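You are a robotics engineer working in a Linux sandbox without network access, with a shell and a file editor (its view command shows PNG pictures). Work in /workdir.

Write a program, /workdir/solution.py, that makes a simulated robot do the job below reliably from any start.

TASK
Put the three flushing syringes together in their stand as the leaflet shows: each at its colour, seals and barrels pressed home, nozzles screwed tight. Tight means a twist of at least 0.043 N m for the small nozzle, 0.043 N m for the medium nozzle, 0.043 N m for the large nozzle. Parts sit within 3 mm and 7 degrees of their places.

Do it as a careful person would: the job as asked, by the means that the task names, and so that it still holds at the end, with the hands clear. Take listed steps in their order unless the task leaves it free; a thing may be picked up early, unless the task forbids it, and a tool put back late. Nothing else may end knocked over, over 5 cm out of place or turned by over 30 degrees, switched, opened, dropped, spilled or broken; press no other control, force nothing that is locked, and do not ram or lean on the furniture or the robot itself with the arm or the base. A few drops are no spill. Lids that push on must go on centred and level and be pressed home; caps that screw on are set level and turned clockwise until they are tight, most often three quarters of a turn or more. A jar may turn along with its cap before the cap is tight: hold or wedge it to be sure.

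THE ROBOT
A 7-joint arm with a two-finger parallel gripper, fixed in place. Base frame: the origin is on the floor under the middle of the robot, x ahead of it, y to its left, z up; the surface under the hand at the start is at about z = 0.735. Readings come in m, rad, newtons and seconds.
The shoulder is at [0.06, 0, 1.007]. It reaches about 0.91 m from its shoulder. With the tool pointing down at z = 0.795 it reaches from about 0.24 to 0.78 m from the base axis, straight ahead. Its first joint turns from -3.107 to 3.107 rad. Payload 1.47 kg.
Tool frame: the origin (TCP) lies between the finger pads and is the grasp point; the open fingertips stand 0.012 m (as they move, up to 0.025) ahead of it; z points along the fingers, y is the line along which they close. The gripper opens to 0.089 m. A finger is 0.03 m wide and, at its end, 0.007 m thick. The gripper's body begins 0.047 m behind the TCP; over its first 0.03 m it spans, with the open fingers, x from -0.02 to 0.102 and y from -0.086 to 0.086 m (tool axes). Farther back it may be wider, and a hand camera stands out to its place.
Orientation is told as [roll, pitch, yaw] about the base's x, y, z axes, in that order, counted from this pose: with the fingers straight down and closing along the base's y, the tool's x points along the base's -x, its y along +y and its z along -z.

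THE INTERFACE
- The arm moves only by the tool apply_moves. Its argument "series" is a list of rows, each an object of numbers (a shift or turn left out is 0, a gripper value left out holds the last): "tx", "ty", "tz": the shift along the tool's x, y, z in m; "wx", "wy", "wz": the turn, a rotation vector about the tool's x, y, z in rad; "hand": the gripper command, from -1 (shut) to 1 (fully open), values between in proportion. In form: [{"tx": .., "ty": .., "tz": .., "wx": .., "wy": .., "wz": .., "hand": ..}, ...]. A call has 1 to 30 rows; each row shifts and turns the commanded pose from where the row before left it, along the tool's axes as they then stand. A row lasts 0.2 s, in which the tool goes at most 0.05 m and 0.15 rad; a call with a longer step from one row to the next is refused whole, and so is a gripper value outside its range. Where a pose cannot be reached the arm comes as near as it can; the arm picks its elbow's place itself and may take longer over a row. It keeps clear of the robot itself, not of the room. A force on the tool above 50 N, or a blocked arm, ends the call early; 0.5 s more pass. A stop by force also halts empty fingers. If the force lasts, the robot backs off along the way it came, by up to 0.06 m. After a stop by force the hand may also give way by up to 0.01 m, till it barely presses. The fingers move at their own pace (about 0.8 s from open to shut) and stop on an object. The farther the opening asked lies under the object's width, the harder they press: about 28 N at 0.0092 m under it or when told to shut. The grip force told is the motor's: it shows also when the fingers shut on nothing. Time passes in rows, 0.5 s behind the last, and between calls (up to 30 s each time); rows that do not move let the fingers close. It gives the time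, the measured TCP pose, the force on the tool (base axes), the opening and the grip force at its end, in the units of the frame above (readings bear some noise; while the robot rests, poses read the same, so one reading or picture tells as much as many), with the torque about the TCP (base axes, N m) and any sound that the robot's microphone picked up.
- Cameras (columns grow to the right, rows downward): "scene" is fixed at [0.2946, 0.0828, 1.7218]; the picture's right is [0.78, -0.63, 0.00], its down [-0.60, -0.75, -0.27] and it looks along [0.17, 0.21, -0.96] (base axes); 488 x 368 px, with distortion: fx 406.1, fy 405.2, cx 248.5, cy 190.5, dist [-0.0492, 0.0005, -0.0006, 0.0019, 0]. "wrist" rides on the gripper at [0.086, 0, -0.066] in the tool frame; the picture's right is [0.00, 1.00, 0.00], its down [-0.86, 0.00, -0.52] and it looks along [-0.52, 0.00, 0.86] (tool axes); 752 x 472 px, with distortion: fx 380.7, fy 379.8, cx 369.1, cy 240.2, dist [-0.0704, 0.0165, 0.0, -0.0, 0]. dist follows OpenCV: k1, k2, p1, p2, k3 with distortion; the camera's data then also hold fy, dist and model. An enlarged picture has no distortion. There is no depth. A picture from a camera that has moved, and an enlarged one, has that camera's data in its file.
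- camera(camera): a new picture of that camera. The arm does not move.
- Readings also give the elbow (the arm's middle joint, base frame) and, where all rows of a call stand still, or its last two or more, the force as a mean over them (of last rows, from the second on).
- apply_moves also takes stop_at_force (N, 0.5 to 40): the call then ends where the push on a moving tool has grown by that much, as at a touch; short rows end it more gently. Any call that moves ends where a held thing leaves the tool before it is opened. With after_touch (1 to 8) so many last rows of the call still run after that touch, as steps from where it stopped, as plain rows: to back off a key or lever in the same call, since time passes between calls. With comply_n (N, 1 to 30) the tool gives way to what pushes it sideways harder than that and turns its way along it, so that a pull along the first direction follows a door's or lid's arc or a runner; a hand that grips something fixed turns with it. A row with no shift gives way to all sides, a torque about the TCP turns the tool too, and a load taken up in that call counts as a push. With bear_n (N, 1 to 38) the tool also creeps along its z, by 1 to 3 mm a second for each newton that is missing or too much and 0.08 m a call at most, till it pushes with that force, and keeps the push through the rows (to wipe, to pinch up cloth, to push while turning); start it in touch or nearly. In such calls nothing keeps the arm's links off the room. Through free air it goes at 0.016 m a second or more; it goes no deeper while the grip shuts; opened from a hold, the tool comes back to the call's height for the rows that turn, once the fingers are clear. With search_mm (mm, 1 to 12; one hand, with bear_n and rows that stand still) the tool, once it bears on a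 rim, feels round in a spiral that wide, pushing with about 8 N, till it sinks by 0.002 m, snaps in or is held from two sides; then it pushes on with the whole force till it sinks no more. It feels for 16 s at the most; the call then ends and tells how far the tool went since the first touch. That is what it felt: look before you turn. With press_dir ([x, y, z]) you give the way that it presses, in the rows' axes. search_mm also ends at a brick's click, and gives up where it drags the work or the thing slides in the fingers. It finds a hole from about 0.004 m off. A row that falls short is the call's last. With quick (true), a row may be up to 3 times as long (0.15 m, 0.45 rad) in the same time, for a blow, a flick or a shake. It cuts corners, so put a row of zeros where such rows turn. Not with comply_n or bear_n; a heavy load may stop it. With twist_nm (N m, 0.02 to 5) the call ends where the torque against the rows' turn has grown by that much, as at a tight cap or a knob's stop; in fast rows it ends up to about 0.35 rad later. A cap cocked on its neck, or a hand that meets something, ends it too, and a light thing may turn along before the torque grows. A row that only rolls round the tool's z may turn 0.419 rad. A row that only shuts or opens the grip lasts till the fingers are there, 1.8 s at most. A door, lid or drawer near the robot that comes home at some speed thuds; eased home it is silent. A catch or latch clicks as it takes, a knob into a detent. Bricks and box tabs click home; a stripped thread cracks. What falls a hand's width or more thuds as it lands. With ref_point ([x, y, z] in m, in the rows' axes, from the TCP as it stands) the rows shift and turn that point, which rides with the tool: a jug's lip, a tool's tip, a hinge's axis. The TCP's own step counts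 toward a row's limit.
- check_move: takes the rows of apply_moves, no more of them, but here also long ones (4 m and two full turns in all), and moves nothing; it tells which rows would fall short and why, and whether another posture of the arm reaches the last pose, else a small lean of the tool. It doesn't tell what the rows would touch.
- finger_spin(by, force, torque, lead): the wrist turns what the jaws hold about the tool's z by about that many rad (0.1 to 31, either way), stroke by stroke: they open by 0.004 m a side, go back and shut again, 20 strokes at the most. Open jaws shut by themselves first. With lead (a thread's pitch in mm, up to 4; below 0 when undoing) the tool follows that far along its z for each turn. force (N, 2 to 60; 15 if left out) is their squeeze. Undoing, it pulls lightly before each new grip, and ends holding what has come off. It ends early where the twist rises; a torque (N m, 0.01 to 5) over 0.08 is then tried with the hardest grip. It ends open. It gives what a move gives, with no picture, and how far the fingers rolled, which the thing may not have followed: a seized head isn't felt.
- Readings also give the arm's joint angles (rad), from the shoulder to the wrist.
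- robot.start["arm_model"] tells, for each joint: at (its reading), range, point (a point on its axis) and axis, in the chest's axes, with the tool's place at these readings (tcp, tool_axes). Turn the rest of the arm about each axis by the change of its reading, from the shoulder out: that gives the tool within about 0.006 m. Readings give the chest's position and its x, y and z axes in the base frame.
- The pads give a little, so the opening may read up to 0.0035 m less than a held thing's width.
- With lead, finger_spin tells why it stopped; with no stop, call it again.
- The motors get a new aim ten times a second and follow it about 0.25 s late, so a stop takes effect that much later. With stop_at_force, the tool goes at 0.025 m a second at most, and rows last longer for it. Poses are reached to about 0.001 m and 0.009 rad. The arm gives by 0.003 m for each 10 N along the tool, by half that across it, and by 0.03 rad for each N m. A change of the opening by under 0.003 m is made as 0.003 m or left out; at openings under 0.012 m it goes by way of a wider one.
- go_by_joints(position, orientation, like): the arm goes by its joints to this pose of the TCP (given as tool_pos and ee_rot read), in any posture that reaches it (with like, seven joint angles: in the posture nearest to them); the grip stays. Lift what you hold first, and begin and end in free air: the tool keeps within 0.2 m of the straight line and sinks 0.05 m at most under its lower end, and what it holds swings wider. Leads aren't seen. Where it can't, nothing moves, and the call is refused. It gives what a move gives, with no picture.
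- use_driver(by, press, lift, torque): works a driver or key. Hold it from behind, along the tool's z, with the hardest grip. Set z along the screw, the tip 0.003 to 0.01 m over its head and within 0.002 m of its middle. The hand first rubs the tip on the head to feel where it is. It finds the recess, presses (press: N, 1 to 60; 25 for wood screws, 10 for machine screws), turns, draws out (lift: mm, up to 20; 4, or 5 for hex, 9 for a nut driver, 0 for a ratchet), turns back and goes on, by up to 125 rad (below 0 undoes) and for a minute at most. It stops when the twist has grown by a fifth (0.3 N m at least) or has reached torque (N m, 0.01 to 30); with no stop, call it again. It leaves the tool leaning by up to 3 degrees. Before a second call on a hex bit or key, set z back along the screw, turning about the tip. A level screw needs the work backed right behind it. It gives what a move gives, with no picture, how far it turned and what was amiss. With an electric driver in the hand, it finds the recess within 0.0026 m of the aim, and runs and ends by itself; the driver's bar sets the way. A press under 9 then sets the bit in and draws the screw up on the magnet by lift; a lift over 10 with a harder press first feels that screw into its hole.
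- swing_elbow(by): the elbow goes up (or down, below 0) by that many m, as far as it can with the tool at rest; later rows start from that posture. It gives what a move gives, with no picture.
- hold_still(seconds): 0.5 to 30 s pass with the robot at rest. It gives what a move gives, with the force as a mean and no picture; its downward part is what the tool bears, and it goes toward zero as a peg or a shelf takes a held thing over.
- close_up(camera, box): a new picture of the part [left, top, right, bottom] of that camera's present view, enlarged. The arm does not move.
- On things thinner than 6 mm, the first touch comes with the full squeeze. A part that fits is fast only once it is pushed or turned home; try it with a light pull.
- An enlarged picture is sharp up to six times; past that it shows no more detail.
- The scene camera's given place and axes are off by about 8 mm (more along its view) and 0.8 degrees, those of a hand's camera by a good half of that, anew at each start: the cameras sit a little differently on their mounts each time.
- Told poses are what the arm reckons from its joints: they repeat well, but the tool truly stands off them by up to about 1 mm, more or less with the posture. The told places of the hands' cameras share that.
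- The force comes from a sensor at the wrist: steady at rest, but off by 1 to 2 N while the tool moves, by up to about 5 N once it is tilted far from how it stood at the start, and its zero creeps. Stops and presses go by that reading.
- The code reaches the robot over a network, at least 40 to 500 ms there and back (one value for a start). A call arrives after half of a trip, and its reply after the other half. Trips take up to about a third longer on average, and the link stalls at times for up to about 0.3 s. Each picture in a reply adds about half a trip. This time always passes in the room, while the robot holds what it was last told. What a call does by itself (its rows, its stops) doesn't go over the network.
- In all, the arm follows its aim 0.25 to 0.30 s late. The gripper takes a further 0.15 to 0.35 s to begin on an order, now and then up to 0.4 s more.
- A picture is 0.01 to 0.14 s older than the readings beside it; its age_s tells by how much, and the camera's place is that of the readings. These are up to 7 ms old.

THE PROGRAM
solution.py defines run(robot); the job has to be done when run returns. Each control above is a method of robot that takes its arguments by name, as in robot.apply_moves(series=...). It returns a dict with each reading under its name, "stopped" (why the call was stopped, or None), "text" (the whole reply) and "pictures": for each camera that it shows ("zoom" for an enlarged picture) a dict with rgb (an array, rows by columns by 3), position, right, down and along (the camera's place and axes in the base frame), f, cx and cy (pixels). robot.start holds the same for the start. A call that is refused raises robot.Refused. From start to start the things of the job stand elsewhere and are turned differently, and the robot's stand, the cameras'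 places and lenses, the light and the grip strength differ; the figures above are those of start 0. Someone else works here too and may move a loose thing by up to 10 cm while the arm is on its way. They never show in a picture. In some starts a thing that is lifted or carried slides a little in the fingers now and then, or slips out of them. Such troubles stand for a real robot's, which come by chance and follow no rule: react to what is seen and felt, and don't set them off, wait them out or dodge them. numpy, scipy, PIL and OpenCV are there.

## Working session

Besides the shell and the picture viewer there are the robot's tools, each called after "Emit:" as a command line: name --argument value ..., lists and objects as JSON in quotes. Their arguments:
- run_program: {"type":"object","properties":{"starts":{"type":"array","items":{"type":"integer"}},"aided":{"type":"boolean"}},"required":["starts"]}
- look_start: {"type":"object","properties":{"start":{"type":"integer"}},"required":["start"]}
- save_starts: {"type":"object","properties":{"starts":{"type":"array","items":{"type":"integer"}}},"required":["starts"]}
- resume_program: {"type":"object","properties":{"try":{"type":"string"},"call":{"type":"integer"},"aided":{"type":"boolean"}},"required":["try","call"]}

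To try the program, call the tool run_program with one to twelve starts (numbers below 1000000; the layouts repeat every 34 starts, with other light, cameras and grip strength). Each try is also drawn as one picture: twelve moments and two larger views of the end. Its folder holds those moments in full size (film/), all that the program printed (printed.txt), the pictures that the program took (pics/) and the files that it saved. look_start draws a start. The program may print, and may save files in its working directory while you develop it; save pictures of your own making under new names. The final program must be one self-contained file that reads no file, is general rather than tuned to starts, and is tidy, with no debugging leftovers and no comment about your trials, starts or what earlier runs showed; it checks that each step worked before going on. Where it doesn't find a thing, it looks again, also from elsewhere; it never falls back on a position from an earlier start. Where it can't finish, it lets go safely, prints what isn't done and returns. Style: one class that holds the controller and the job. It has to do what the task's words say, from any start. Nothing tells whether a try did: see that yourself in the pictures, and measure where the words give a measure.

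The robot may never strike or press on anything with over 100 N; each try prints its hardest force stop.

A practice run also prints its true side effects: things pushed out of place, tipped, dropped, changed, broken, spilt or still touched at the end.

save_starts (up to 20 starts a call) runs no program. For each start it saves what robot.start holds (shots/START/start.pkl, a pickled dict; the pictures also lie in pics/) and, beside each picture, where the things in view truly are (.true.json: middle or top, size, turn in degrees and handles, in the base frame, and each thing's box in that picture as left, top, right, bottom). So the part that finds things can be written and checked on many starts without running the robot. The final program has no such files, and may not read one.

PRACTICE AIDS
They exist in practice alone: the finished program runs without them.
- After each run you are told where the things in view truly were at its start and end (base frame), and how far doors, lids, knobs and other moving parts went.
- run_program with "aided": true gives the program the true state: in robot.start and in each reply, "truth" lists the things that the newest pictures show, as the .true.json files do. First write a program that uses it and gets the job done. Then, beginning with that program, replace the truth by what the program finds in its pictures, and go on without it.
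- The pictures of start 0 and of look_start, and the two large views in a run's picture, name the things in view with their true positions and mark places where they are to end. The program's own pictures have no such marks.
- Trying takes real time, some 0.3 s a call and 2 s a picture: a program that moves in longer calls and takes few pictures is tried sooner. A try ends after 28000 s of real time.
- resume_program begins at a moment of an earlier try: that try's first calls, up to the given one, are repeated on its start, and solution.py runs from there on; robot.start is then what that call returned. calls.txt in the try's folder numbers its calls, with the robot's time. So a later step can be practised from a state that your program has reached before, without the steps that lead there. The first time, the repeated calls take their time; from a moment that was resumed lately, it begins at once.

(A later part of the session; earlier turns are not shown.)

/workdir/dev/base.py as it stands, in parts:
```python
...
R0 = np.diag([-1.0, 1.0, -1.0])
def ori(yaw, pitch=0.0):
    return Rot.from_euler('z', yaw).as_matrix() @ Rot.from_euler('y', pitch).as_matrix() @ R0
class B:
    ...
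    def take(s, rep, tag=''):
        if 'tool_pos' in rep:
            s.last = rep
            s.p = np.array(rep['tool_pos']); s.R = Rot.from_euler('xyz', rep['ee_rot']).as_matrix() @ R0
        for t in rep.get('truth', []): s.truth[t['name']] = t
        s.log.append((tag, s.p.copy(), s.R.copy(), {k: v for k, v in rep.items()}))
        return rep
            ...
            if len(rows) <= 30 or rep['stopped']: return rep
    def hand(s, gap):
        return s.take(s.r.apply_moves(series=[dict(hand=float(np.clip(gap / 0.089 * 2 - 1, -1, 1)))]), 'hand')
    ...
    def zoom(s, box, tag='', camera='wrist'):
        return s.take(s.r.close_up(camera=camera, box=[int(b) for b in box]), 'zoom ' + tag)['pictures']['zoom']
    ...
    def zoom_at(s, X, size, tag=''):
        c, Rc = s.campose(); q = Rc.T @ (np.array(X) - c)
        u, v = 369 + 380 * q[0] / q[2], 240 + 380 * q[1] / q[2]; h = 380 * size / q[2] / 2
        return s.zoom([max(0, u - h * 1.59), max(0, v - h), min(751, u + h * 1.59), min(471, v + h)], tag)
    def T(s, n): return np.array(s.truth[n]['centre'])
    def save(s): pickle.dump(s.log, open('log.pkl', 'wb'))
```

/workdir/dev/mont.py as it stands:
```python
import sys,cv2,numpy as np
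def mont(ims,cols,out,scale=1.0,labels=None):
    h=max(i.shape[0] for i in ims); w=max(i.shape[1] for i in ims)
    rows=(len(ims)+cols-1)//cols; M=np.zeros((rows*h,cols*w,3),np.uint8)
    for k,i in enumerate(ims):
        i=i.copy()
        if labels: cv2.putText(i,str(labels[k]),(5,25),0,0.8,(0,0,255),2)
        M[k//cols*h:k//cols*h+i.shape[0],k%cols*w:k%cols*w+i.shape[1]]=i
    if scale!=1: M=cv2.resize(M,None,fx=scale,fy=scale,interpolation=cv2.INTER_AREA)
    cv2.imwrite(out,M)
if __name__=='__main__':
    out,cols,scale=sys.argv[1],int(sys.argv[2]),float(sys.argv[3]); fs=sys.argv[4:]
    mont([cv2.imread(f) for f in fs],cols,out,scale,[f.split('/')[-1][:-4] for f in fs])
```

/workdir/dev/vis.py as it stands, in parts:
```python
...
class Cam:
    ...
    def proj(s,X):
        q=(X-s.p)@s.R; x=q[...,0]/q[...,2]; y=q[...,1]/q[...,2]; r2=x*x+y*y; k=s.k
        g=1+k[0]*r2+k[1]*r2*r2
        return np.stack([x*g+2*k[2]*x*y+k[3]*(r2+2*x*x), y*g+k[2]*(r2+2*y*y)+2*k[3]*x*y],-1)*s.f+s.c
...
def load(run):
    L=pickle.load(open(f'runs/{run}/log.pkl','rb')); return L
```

View /workdir/pics/a.png

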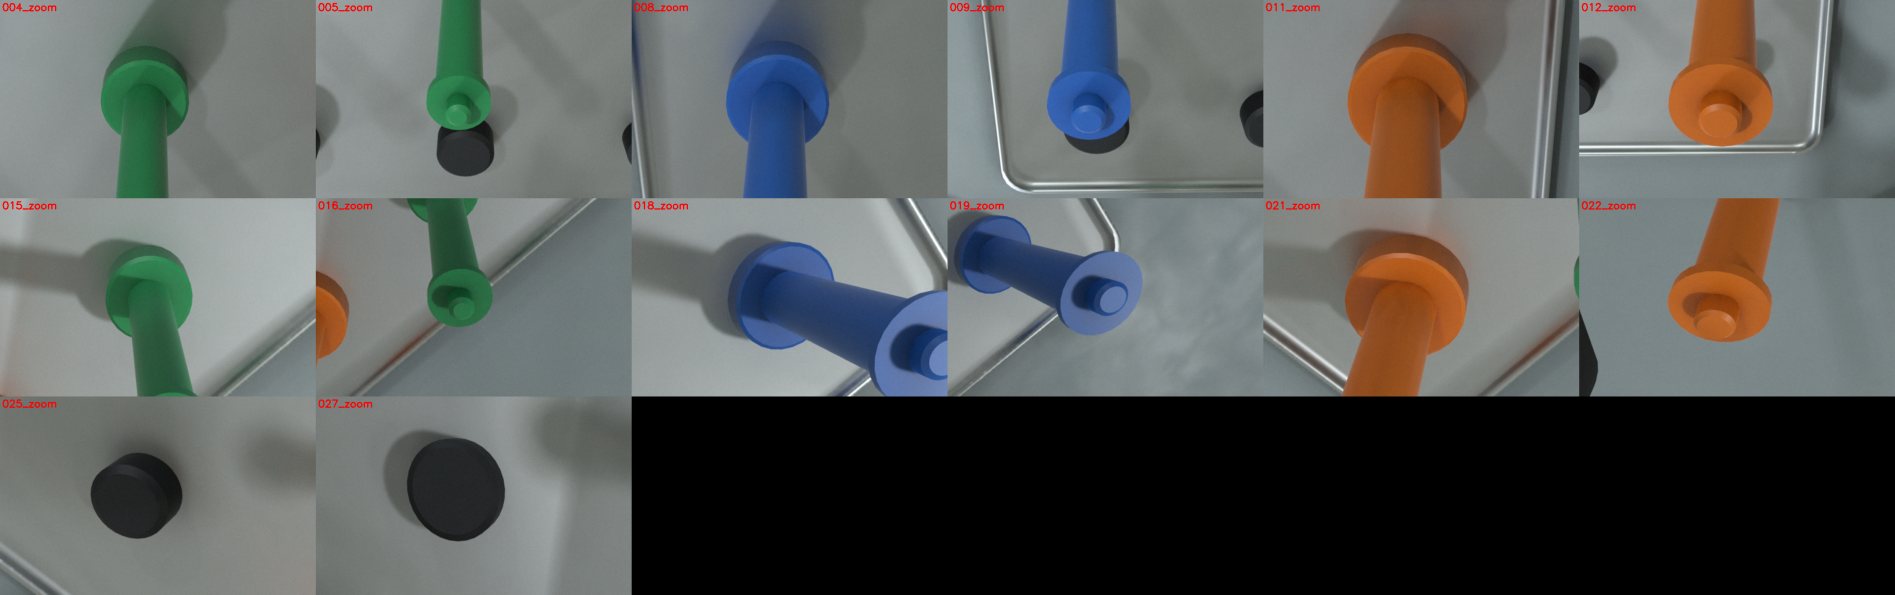

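```bash
cd /workdir; python3 -c "
import sys; sys.path.insert(0,'dev')
from vis import *
for s in (0,1):
  L=[x for x in load(f'005_start{s}') if x[0].startswith('cam')]
  for (t,p,R,r) in L:
    c=Cam(r['pictures']['wrist']); tc=c.p0+c.R0@np.array([0,0.086*0.856-0.067*0.517,0.086*0.517+0.067*0.856])
    Rm=np.array([[0,1,0],[-.8558,0,-.5173],[-.5173,0,.8558]]).T
    print(t,(tc*1000).round(2),(p*1000).round(1),Rot.from_matrix(c.R0@Rm.T@np.diag([-1,1,-1])).as_euler('xyz',degrees=True).round(2))
"
```

```text
cam stand [479.69 329.38 959.78] [480.2 328.1 960.3] [ -0.02   0.03 -15.65]
cam stand [440.48 338.67 888.87] [440.6 337.6 889.1] [ -0.03   0.04 -15.65]
cam stand [460.36 305.18 960.36] [460.4 303.1 960.2] [  0.13  -0.22 -61.45]
cam stand [440.62 339.4  890.37] [440.8 337.7 890.5] [  0.08  -0.23 -61.38]
cam stand [429.57 301.01 959.32] [428.8 299.1 958.9] [  -0.27   -0.06 -107.11]
cam stand [442.04 339.75 890.46] [442.2 338.1 890.3] [  -0.26   -0.09 -107.06]
cam stand [405.84 321.86 960.42] [404.9 320.6 960.9] [   0.14    0.34 -153.66]
cam stand [441.96 339.51 889.28] [441.9 337.7 889. ] [   0.27    0.03 -153.1 ]
cam stand [403.19 351.99 959.89] [402.5 351.1 959.5] [  0.27  -0.24 161.21]
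cam stand [442.54 339.49 889.51] [441.5 338.8 890.1] [ -0.06  -0.12 161.23]
cam stand [423.96 375.84 960.86] [423.7 374.7 960.5] [ -0.1   -0.09 115.11]
cam stand [441.97 339.08 890.15] [442.  338.  889.8] [ -0.06  -0.08 115.15]
cam stand [454.94 376.41 959.4 ] [455.4 375.8 959.7] [ 0.07  0.09 69.69]
cam stand [440.66 338.08 889.74] [440.6 337.2 889.3] [-0.36  0.13 69.29]
cam stand [424.84 375.34 960.77] [424.4 374.8 960.9] [  0.03  -0.02 114.9 ]
cam stand [403.39 352.07 959.83] [403. 351. 960.] [ -0.1    0.   161.04]
cam stand [441.43 339.18 889.33] [441.2 337.7 889.1] [  0.07  -0.07 161.05]
cam small [441.45 339.21 889.42] [440.9 338.  889.4] [  0.06  -0.06 161.04]
cam small [442.04 338.31 889.44] [441.8 337.4 889.5] [  0.06  -0.07 161.04]
cam small [442.04 338.31 889.43] [441.7 337.5 889.4] [  0.06  -0.07 161.04]
cam small [442.04 338.31 889.44] [441.7 337.5 889.4] [  0.06  -0.07 161.04]
cam small [442.26 336.84 889.43] [441.9 335.8 889.3] [  0.05  -0.06 161.03]
cam small [442.14 338.62 889.24] [441.4 337.3 889.4] [  0.04  -0.07 161.04]
cam small [442.04 338.3  887.34] [441.4 337.3 887.1] [  0.07  -0.07 161.04]
cam small [442.06 338.33 889.52] [441.5 337.4 889.7] [  0.04  -0.06 161.04]
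cam small [442.68 338.55 879.3 ] [442.  337.6 879. ] [  0.06  -0.05 161.01]
cam small [442.04 338.12 889.34] [441.3 336.9 889.3] [  0.05  -0.08 161.04]
cam small [442.44 338.42 849.64] [442.2 337.3 849.9] [  0.04  -0.07 161.05]
cam small [442.57 338.15 890.01] [441.7 337.1 889.1] [  0.03  -0.05 161.03]
cam stand [515.21 247.63 960.82] [514.9 248.6 960.8] [  0.14  -0.06 -25.61]
cam stand [478.93 262.31 889.63] [478.9 262.9 889.3] [ -0.14   0.14 -25.04]
cam stand [493.25 224.   959.37] [492.5 224.2 959.2] [ -0.08   0.1  -71.09]
cam stand [479.43 262.5  890.01] [479.2 262.5 890. ] [ -0.09   0.08 -71.04]
cam stand [462.02 226.76 959.86] [461.  227.2 959.7] [   0.07   -0.16 -116.72]
cam stand [480.26 262.42 890.58] [479.5 262.4 890.8] [  -0.3    -0.1  -117.16]
cam stand [442.27 250.88 959.85] [440.8 251.4 959.3] [  -0.11    0.05 -162.29]
cam stand [480.04 261.58 890.36] [478.4 262.7 889.5] [   0.07   -0.55 -162.79]
cam stand [445.3  280.78 960.44] [443.6 281.8 960. ] [  0.08  -0.2  151.42]
cam stand [480.76 262.09 890.22] [479.1 262.8 889.7] [  0.21   0.07 151.5 ]
cam stand [469.24 300.64 960.3 ] [468.  301.9 960.3] [ -0.16  -0.05 105.39]
cam stand [479.89 261.43 889.46] [478.8 263.  889.3] [  0.33  -0.35 105.87]
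cam stand [500.56 296.03 959.72] [499.6 297.9 960.1] [ 0.19  0.08 59.86]
cam stand [479.75 261.49 889.47] [478.9 262.7 889.1] [ 0.21  0.04 59.87]
cam stand [470.11 300.25 959.85] [468.2 301.7 959.4] [  0.35  -0.08 105.56]
cam stand [446.09 281.36 960.55] [444.2 282.6 960.2] [ -0.05  -0.01 150.85]
cam stand [480.61 260.91 890.48] [479.4 261.7 889.5] [  0.19  -0.17 151.38]
cam small [480.52 260.91 890.57] [479.1 262.1 890. ] [  0.19  -0.16 151.38]
cam small [481.69 260.78 890.48] [480.1 261.5 890.1] [  0.21  -0.17 151.38]
cam small [481.7  260.69 890.48] [480.1 261.6 890.2] [  0.21  -0.16 151.37]
cam small [481.7  260.69 890.48] [480.1 261.6 890.3] [  0.21  -0.16 151.37]
cam small [481.03 258.82 890.56] [479.6 259.8 890.3] [  0.19  -0.15 151.37]
cam small [481.5  261.05 890.46] [480.1 261.8 890.4] [  0.22  -0.15 151.39]
cam small [481.44 260.79 888.24] [480.2 261.8 888. ] [  0.22  -0.14 151.35]
cam small [481.52 260.88 890.35] [480.2 261.6 890.4] [  0.2   -0.15 151.39]
cam small [481.61 260.48 880.36] [480.7 261.6 879.8] [  0.2   -0.15 151.38]
cam small [481.51 260.67 890.66] [480.  261.6 890.5] [  0.22  -0.15 151.38]
cam small [481.62 260.38 850.75] [480.4 261.5 850.3] [  0.21  -0.15 151.37]
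cam small [481.42 260.46 890.64] [479.4 261.6 890.5] [  0.21  -0.14 151.39]
```

```bash
cd /workdir && python3 - <<'EOF'
s=open('dev/base.py').read()
s=s.replace("""    def hand(s, gap):""","""    def goy(s, p, yaw, pitch=0.0, hand=None):
        if not hasattr(s, 'yaw'):
            q7 = s.last['joint angles'][6]; az = np.arctan2(s.p[1], s.p[0] - 0.06); s.yaw = s.last['ee_rot'][2]
            s.yaw += 2 * np.pi * np.round((az - np.pi - q7 - s.yaw) / (2 * np.pi)); s.pitch = 0.0; s.aim = s.p.copy()
        p = np.array(p, float)
        n = max(1, int(np.ceil(max(np.linalg.norm(p - s.aim) / 0.04, np.hypot(yaw - s.yaw, pitch - s.pitch) / 0.14))))
        rows = []; Rc = ori(s.yaw, s.pitch)
        for i in range(1, n + 1):
            Rn = ori(s.yaw + (yaw - s.yaw) * i / n, s.pitch + (pitch - s.pitch) * i / n)
            t = Rc.T @ (p - s.aim) / n; w = Rot.from_matrix(Rc.T @ Rn).as_rotvec(); Rc = Rn
            rows.append(dict(zip(('tx', 'ty', 'tz', 'wx', 'wy', 'wz'), map(float, [*t, *w]))))
        if hand is not None: rows[0]['hand'] = float(np.clip(hand / 0.089 * 2 - 1, -1, 1))
        for i in range(0, n, 30): rep = s.take(s.r.apply_moves(series=rows[i:i + 30]), 'go')
        s.aim, s.yaw, s.pitch = p, yaw, pitch
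        if rep['stopped'] or np.linalg.norm(s.p - p) > 0.003: print('SHORT', p, s.p, rep['text'])
        return rep
    def hand(s, gap):""")
s=s.replace("return s.zoom([max(0, u - h * 1.59), max(0, v - h), min(751, u + h * 1.59), min(471, v + h)], tag)","u = np.clip(u, 20, 730); v = np.clip(v, 20, 450)\n        return s.zoom([max(0, u - h * 1.59), max(0, v - h), min(751, u + h * 1.59), min(471, v + h)], tag)")
open('dev/base.py','w').write(s)
EOF
cat > dev/e4.py <<'EOF'
def run(robot):
    b = B(robot)
    try:
        def views(kind, yaws, z, back, pitch, parts):
            for yaw in yaws:
                for n in ('small', 'medium', 'large'):
                    c = b.T(n + ' ' + kind); d = np.array([np.cos(yaw), np.sin(yaw), 0])
                    b.goy([*(c - d * back)[:2], z], yaw, pitch)
                    t = b.truth[n + ' ' + kind]
                    for k, (zz, s) in enumerate(parts):
                        b.zoom_at([*t['centre'][:2], t['foot_top_z'][0] + zz if zz >= 0 else t['foot_top_z'][1] + zz], s, f'{n} {kind} {k}')
        r = np.radians
        b.goy([b.p[0], b.p[1], 1.0], 0); b.goy([0.38, 0.47, 0.96], r(-221))
        views('plunger', [r(-221)], 0.88, 0.06, -0.6, [(0.008, 0.05), (-0.008, 0.04)])
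        views('seal', [r(-221)], 0.84, 0.09, -0.4, [(0.006, 0.04)])
        b.goy(b.aim + [0, 0, 0.12], r(-221)); b.goy([0.55, 0.22, 0.96], r(-49))
        views('barrel', [r(-49)], 0.88, 0.06, -0.6, [(0.008, 0.05), (-0.008, 0.04)])
        views('nozzle', [r(-49)], 0.84, 0.09, -0.4, [(0.018, 0.05)])
    finally:
        b.save()
EOF
cat dev/base.py dev/e4.py > solution.py
```

```text
(no output)
```

Emit:
run_program --starts '[0]' --aided true

```text
start 0: the program ran to its end; ended at 40 s after 34 calls; force stops 0; side effects: none; picture: runs/007_start0/film.png
truly, at the start (base frame, m): syringe stand middle [0.441, 0.338, 0.745], turned -158.0 degrees; small plunger middle [0.303, 0.555, 0.789], turned -41.0 degrees; medium plunger middle [0.254, 0.498, 0.795], turned -41.0 degrees; large plunger middle [0.352, 0.612, 0.801], turned -41.0 degrees; small seal middle [0.412, 0.559, 0.745], turned -41.0 degrees; small barrel middle [0.6, 0.075, 0.788], turned -49.0 degrees; small nozzle middle [0.606, 0.183, 0.758], turned -49.0 degrees; medium seal middle [0.363, 0.503, 0.745], turned -41.0 degrees; medium barrel middle [0.714, 0.173, 0.793], turned -49.0 degrees; medium nozzle middle [0.549, 0.135, 0.758], turned -49.0 degrees; large seal middle [0.315, 0.446, 0.745], turned -41.0 degrees; large barrel middle [0.657, 0.124, 0.8], turned -49.0 degrees; large nozzle middle [0.663, 0.232, 0.758], turned -49.0 degrees; plunger tray middle [0.333, 0.529, 0.739], turned -41.0 degrees
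truly, at the end (base frame, m): syringe stand middle [0.441, 0.338, 0.745], turned -158.0 degrees; small plunger middle [0.303, 0.555, 0.789], turned -41.0 degrees; medium plunger middle [0.254, 0.498, 0.795], turned -41.0 degrees; large plunger middle [0.352, 0.612, 0.801], turned -41.0 degrees; small seal middle [0.412, 0.559, 0.745], turned -41.0 degrees; small barrel middle [0.6, 0.075, 0.788], turned -49.0 degrees; small nozzle middle [0.606, 0.183, 0.758], turned -49.0 degrees; medium seal middle [0.363, 0.503, 0.745], turned -41.0 degrees; medium barrel middle [0.714, 0.173, 0.793], turned -49.0 degrees; medium nozzle middle [0.549, 0.135, 0.758], turned -49.0 degrees; large seal middle [0.315, 0.446, 0.745], turned -41.0 degrees; large barrel middle [0.657, 0.124, 0.8], turned -49.0 degrees; large nozzle middle [0.663, 0.232, 0.758], turned -49.0 degrees; barrel tray middle [0.632, 0.153, 0.739], turned -49.0 degrees; leaflet middle [0.743, 0.449, 0.868], turned -42.0 degrees; plunger tray middle [0.333, 0.529, 0.739], turned -41.0 degrees
```

```bash
cd /workdir; P=runs/007_start0/pics; cat runs/007_start0/printed.txt; python3 dev/mont.py pics/a.png 6 0.42 $(ls $P/*zoom.png)
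```

```text
(no output)
```

View /workdir/pics/a.png

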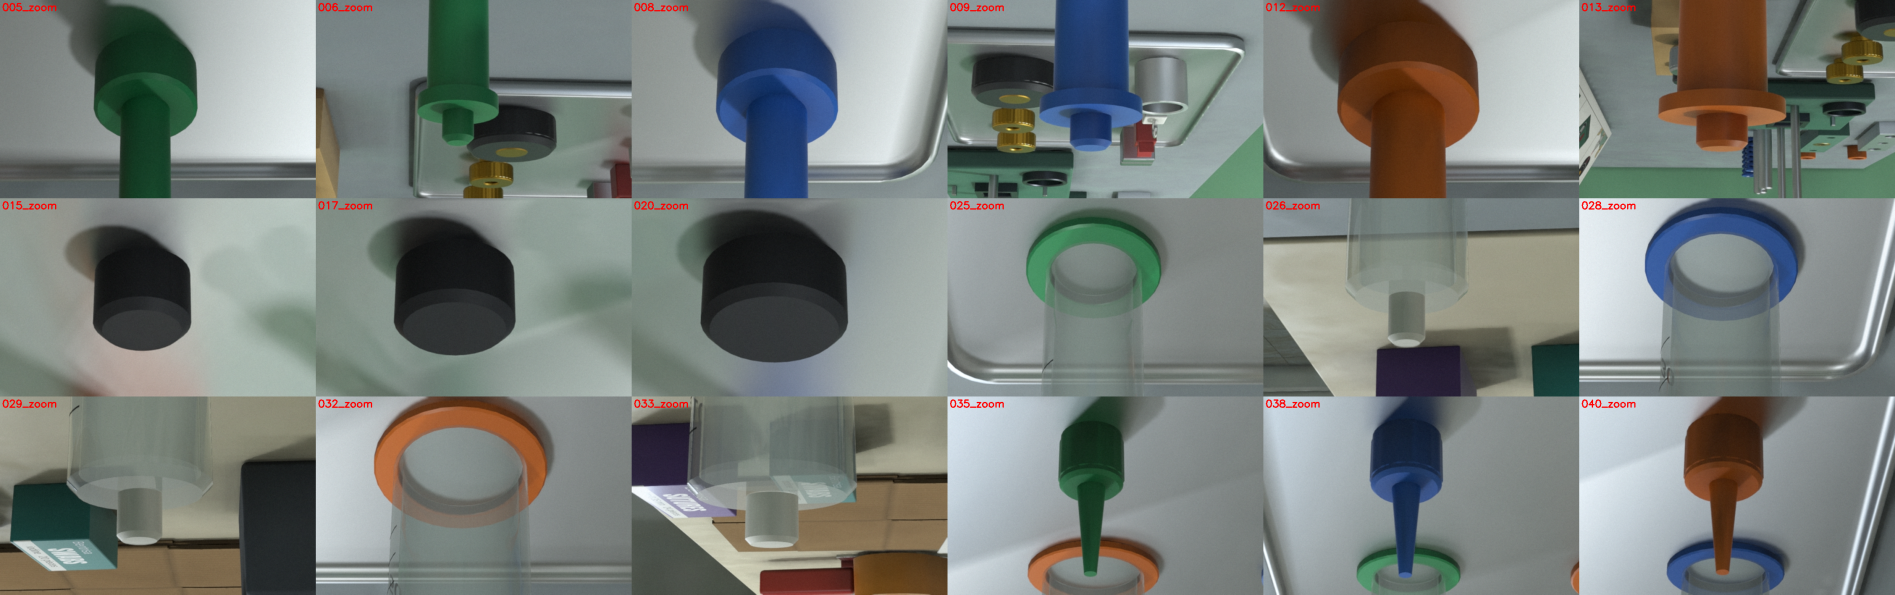

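```bash
cd /workdir; cat > dev/prof.py <<'EOF'
import sys; sys.path.insert(0,'dev')
from vis import *
from mont import mont
corr=np.array([3.3856,0.424-0.67,10.158-1.11,3.119,2.724,0.269])/1000
L=load('007_start0'); T={t['name']:t for t in L[0][3]['truth']}
ims=[];lab=[]
for tag,p,R,r in L:
    if not tag.startswith('zoom'): continue
    _,n,kind,k=tag.split(); t=T[n+' '+kind]; c=Cam(r['pictures']['zoom'],corr)
    z0=0.739+0.012 if k=='0' else t['foot_top_z'][1]-0.008
    if kind=='nozzle': z0=0.739+0.019
    res=0.0001; s=(np.arange(500)-250)*res; X,Z=np.meshgrid(s,-s)
    P=np.array([*t['centre'][:2],z0])+X[...,None]*(-c.R[:,0])+Z[...,None]*np.array([0,0,1])
    uv=c.proj(P).astype(np.float32); im=cv2.remap(c.rgb,uv[...,0],uv[...,1],cv2.INTER_LINEAR)[...,::-1].copy()
    im=np.clip(im*1.5,0,255).astype(np.uint8)
    for zz in np.arange(0,0.14,0.005):
        v=int(round(250-(0.739+zz-z0)/res)); cv2.line(im,(30,v),(499,v),(255,255,0),1) if 0<v<500 and True else 0; cv2.putText(im,'%d'%round(zz*1000),(0,v+4),0,0.45,(0,255,255),1)
    for xx in range(0,500,50): cv2.line(im,(xx,0),(xx,499),(255,255,0),1)
    ims.append(im); lab.append(tag[5:])
mont(ims[:9],3,'pics/a.png',1,lab[:9]); mont(ims[9:],3,'pics/b.png',1,lab[9:])
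EOF
python3 dev/prof.py
```

```text
(no output)
```

View /workdir/pics/a.png

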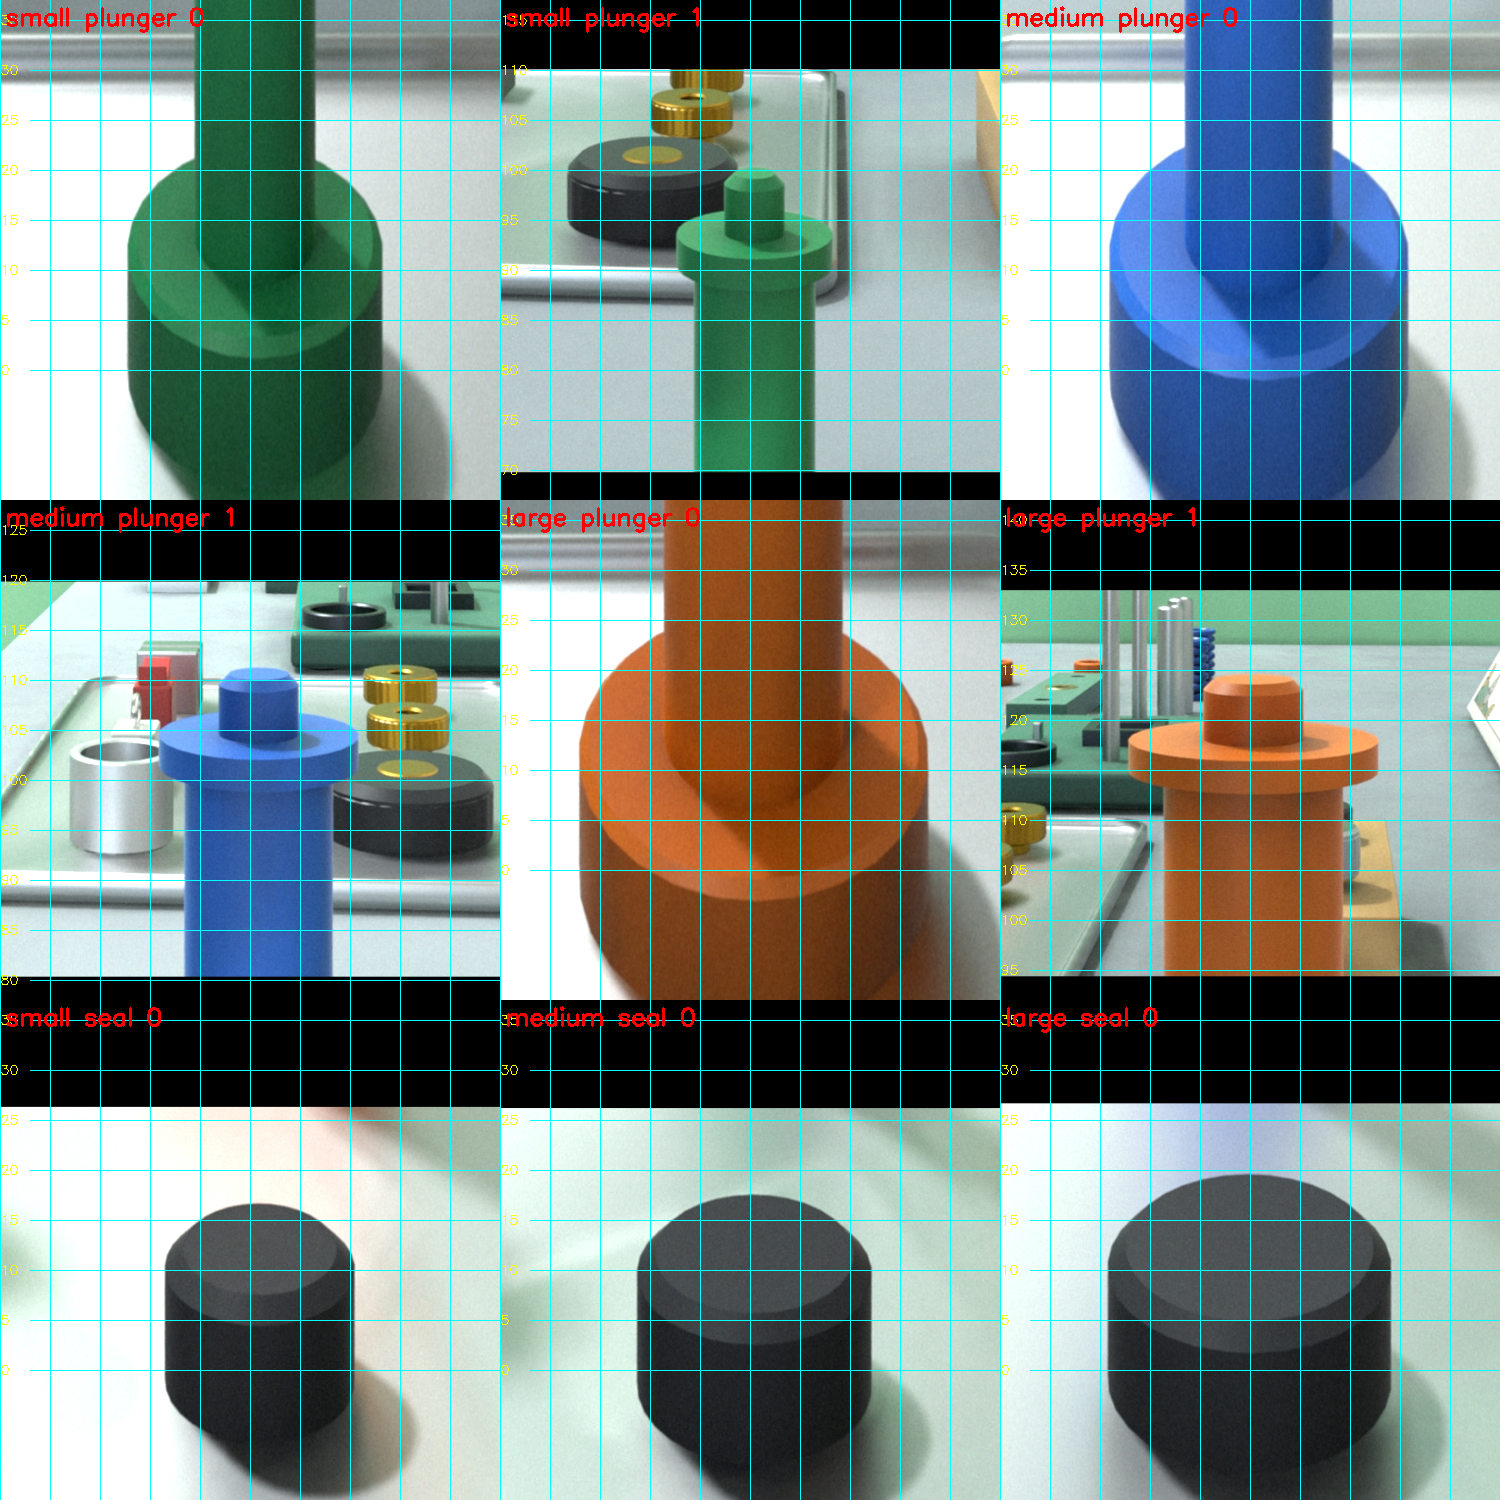

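View /workdir/pics/b.png

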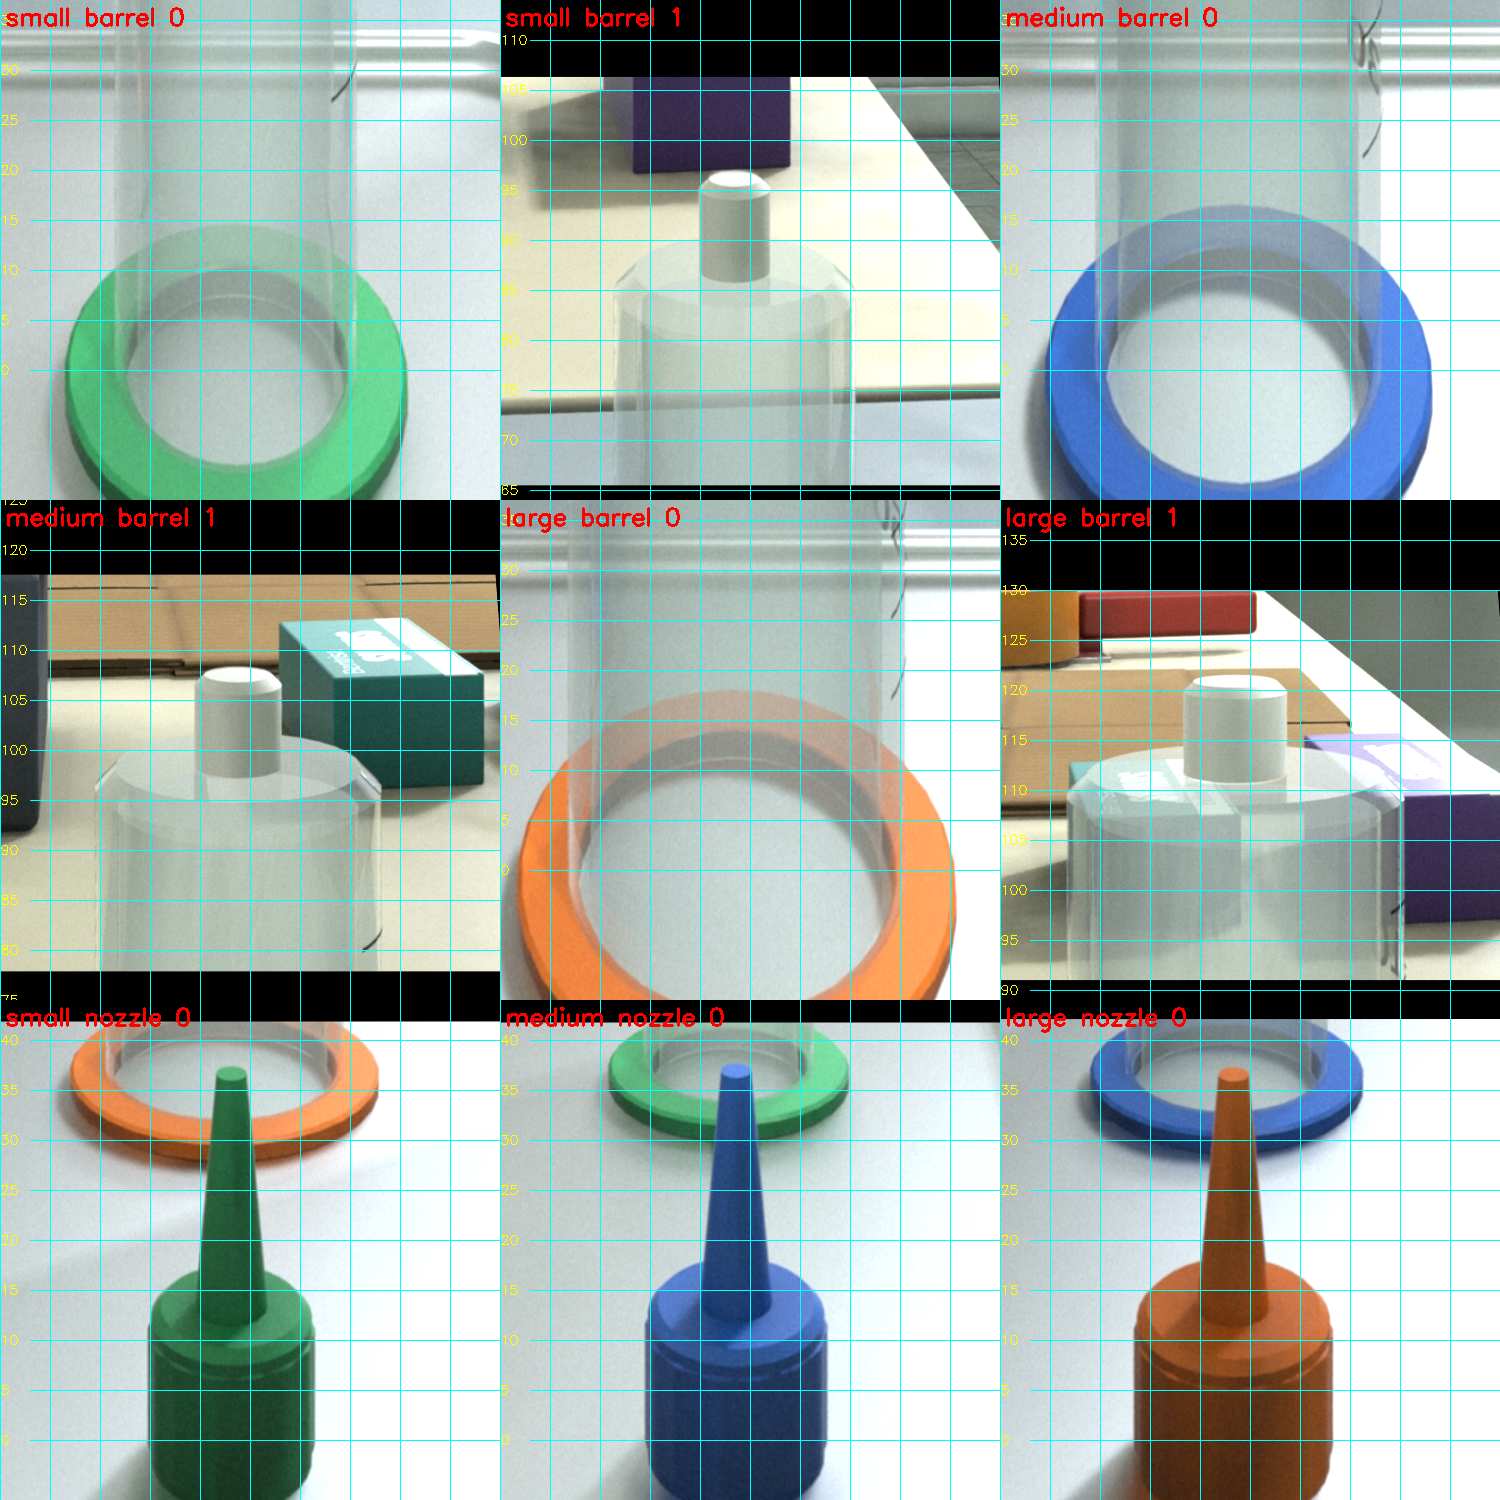

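```bash
cd /workdir; cat > dev/fitprof.py <<'EOF'
import sys; sys.path.insert(0,'dev')
from vis import *
from mont import mont
corr=np.array([3.3856,0.424-0.67,10.158-1.11,3.119,2.724,0.269])/1000
HUE={'small':(-.55,.8,-.25),'medium':(-.62,-.15,.77),'large':(.76,-.12,-.64)}
def outline(c,prof,base):
    a=np.array([0,0,1.]); v=c.p-base; h=v[2]; d=np.hypot(*v[:2]); e1=np.array([v[0],v[1],0])/d; e2=np.cross(a,e1); F=np.array([e1,e2,a])
    ph=np.linspace(0,2*np.pi,72,endpoint=False)
    def pts(prof,idx,t,phi):
        zr=prof[idx]*(1-t)[:,None]+prof[np.minimum(idx+1,len(prof)-1)]*t[:,None]
        return np.c_[zr[:,1]*np.cos(phi),zr[:,1]*np.sin(phi),zr[:,0]]@F
    m=np.zeros(c.rgb.shape[:2],np.uint8); I=[];Tt=[];Ph=[];K=[]
    rings=[c.proj(base+pts(prof,np.full(72,i),np.zeros(72),ph)) for i in range(len(prof))]
    for i in range(len(prof)):
        I+=[i]*72; Tt+=[0]*72; Ph+=list(ph); K+=[0]*72
        if i+1<len(prof) and prof[i+1,0]>prof[i,0]:
            cv2.fillConvexPoly(m,cv2.convexHull(np.round(np.vstack(rings[i:i+2])*16).astype(np.int32)),1,8,4)
            s=(prof[i+1,1]-prof[i,1])/(prof[i+1,0]-prof[i,0]); co=(prof[i,1]+s*(h-prof[i,0]))/d
            n=int((prof[i+1,0]-prof[i,0])/0.001)
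            if abs(co)<1:
                for sg in (-1,1): I+=[i]*n; Tt+=list((np.arange(n)+.5)/max(n,1)); Ph+=[sg*np.arccos(co)]*n; K+=[1]*n
    I,Tt,Ph,K=map(np.array,(I,Tt,Ph,K)); Tt=Tt.astype(float)
    uv=c.proj(base+pts(prof,I,Tt,Ph)); t=c.proj(base+pts(prof,I,Tt+1e-3*K,Ph+1e-3*(1-K)))-uv
    n=np.c_[t[:,1],-t[:,0]]; n/=np.linalg.norm(n,axis=1)[:,None]
    cen=c.proj(base+pts(prof*[1,0],I,Tt,Ph)); n*=np.sign(((uv-cen)*n).sum(1))[:,None]
    q=np.round(uv+2*n).astype(int); ok=(uv[:,0]>15)&(uv[:,0]<737)&(uv[:,1]>15)&(uv[:,1]<457)
    ok[ok]=m[q[ok,1],q[ok,0]]==0
    return (lambda p:pts(p,I[ok],Tt[ok],Ph[ok])),uv[ok],n[ok]
def edges(img,uv,n,w):
    s=np.arange(-w-1,w+1.01,0.5); Q=uv[:,None]+s[None,:,None]*n[:,None]
    v=map_coordinates(img,[Q[...,1],Q[...,0]],order=1,mode='nearest'); d=v[:,:-2]-v[:,2:]; s=s[1:-1]
    j=d[:,1:-1].argmax(1)+1; i=np.arange(len(j)); a,b,c=d[i,j-1],d[i,j],d[i,j+1]
    off=s[j]+0.25*np.clip((a-c)/(a-2*b+c-1e-9),-1,1)
    return uv+off[:,None]*n,(b>2.5)&(b>=a)&(b>=c)
def prof(kind,g):
    if kind=='plunger':
        rf,hf,rr,rh,z1,z2,rp,L=g; return np.array([(0,rf-.8),(.8,rf),(hf-.8,rf),(hf,rf-.8),(hf,rr),(z1,rr),(z1,rh),(z2,rh),(z2,rp),(L-1,rp),(L,rp-1)])/1000
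    if kind=='seal':
        r,h1,r2,h=g; return np.array([(0,r),(h1,r),(h,r2)])/1000
    if kind=='barrel':
        r,h=g; return np.array([(0,r),(h-.5,r),(h,r-.5)])/1000
    if kind=='nozzle':
        r,h,r1,r2,L=g; return np.array([(0,r-.3),(1,r),(h-2,r),(h,r-.8),(h,r1),(L,r2)])/1000
G={'plunger':[[12.8,14,6,7.8,91,94,3,100],[15,14,7.35,10,102,105,3.95,111],[17.4,14,8.9,12.4,116,119,4.95,125]],
   'seal':[[9.5,10.8,7.7,13],[11.7,10.8,9.9,13],[14.1,10.8,12.3,13]],'barrel':[[16.5,2.5],[18.7,2.5],[21.1,2.5]],'nozzle':[[8.1,14,3.5,1.5,38],[8.9,14,3.5,1.5,38],[9.7,14,3.5,1.5,38]]}
data={}
for run in ('007_start0','006_start0','003_start0'):
    L=load(run); T={t['name']:t for t in L[0][3]['truth']}
    zs=[x for x in L if x[0].startswith('zoom')]
    if run=='003_start0':
        names=[None]+[f'{n} {k}' for n in ('small','medium','large') for k in ('plunger','plunger','seal')]+[f'{n} {k}' for n in ('small','medium','large') for k in ('x','barrel','nozzle')]
    else: names=[' '.join(x[0].split()[1:3]) if not (x[0].split()[2]=='barrel' and x[0][-1]=='1') else None for x in zs]
    for nm,x in zip(names,zs): data.setdefault(nm,[]).append(Cam(x[3]['pictures']['zoom'],corr))
ims=[]
for kind in G:
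  for i,n in enumerate(HUE):
    cams=data[n+' '+kind]; g0=np.array(G[kind][i],float); x=np.r_[np.array(T[n+' '+kind]['centre'][:2])*1000,739,g0,np.zeros(3*len(cams))]; ng=len(g0)
    imgs=[cv2.GaussianBlur(-60*np.log(c.rgb.astype(np.float32).mean(2)+10) if kind=='seal' else c.rgb.astype(np.float32)@np.array(HUE[n],np.float32),(0,0),1.0) for c in cams]
    for w in (14,8,4,3):
        M=[]
        for k,(c,im) in enumerate(zip(cams,imgs)):
            fn,uv,nn=outline(c,prof(kind,x[3:3+ng]),(x[:3]+x[3+ng+3*k:][:3])/1000); q,ok=edges(im,uv,nn,w); M.append((fn,q,nn,ok))
        def f(x): return np.concatenate([((c.proj((x[:3]+x[3+ng+3*k:][:3])/1000+fn(prof(kind,x[3:3+ng])))-q)*nn).sum(1)[ok] for k,(c,(fn,q,nn,ok)) in enumerate(zip(cams,M))]+[np.tile(x[3+ng:],4),(x[3:3+ng]-g0)*.3,np.tile([x[2]-739],10)])
        r=least_squares(f,x,loss='soft_l1',f_scale=.7); x=r.x
    print(n,kind,len(cams),'%.2f'%np.median(abs(r.fun)),x[:3].round(2),x[3:3+ng].round(2),x[3+ng:].round(1))
    c=cams[0]; fn,q,nn,ok=M[0]; im=c.rgb[...,::-1].copy()
    for u in c.proj((x[:3]+x[3+ng:][:3])/1000+fn(prof(kind,x[3:3+ng]))): cv2.circle(im,tuple(np.round(u).astype(int)),1,(0,255,255),-1)
    ims.append(im)
mont(ims,3,'pics/a.png',.7)
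EOF
python3 dev/fitprof.py
```

```text
small plunger 8 0.26 [302.78 555.65 738.53] [ 12.72  13.59   6.05   7.79  91.22  94.27   3.04 100.23] [-0.2  0.3 -0.5  0.2 -0.1 -0.2 -0.1  0.9  0.  -0.1  0.8 -0.1  0.1 -0.6 -0.   0.4 -0.2 -0.3 -0.1 -0.2 -0.3 -0.1 -0.5  0.3]
medium plunger 8 0.23 [254.   498.66 738.6 ] [ 14.91  13.8    7.42   9.99 102.2  105.24   3.99 111.24] [-0.   0.5 -0.6  0.1  0.3 -0.3 -0.2  1.2 -0.1 -0.2  1.2  0.1  0.2 -0.7  0.1  0.2 -0.7 -0.1  0.1 -0.6  0.1 -0.1 -0.6 -0.2]
large plunger 8 0.24 [351.5  612.81 738.51] [ 17.43  13.77   8.99  12.5  115.5  118.54   5.03 124.55] [-0.3  0.2 -0.5  0.1 -0.1 -0.   0.1  0.8  0.1 -0.   0.6  0.1  0.  -0.6 -0.3  0.3 -0.3 -0.1  0.  -0.2  0.  -0.1 -0.3 -0.4]
small seal 3 0.15 [412.32 559.92 738.81] [ 9.44 11.13  7.74 12.88] [ 0.3 -0.2 -0.4 -0.1  0.2 -0.2 -0.2  0.1  0.1]
medium seal 3 0.15 [363.66 502.97 738.88] [11.62 11.14  9.98 12.84] [ 0.1 -0.2 -0.4  0.   0.1 -0.1 -0.1  0.1  0.1]
large seal 2 0.17 [314.9  446.03 738.97] [14.1  11.23 12.41 12.96] [-0.1 -0.  -0.3  0.1  0.   0.2]
small barrel 2 0.25 [601.03  75.98 739.06] [17.09  0.52] [ 0.3 -0.2  0.4 -0.3  0.2 -0.2]
medium barrel 2 0.31 [715.26 174.22 739.11] [19.35  0.53] [ 0.1 -0.9  0.5 -0.1  0.9 -0.1]
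large barrel 2 0.33 [658.19 125.12 739.06] [21.87  0.52] [ 0.2 -0.5  0.4 -0.2  0.5 -0.2]
small nozzle 2 0.28 [608.19 183.08 738.81] [ 8.38 14.11  3.6   1.49 37.84] [-0.1  0.4 -1.4  0.1 -0.4  0.2]
medium nozzle 2 0.40 [548.98 136.61 738.95] [ 8.99 14.21  3.55  1.47 37.3 ] [-0.3  1.   0.7  0.3 -1.  -1.4]
large nozzle 2 0.33 [662.7  234.74 738.96] [ 9.79 13.56  9.68  0.98 38.06] [ 0.1  0.1 -0.1 -0.1 -0.1 -0. ]
```

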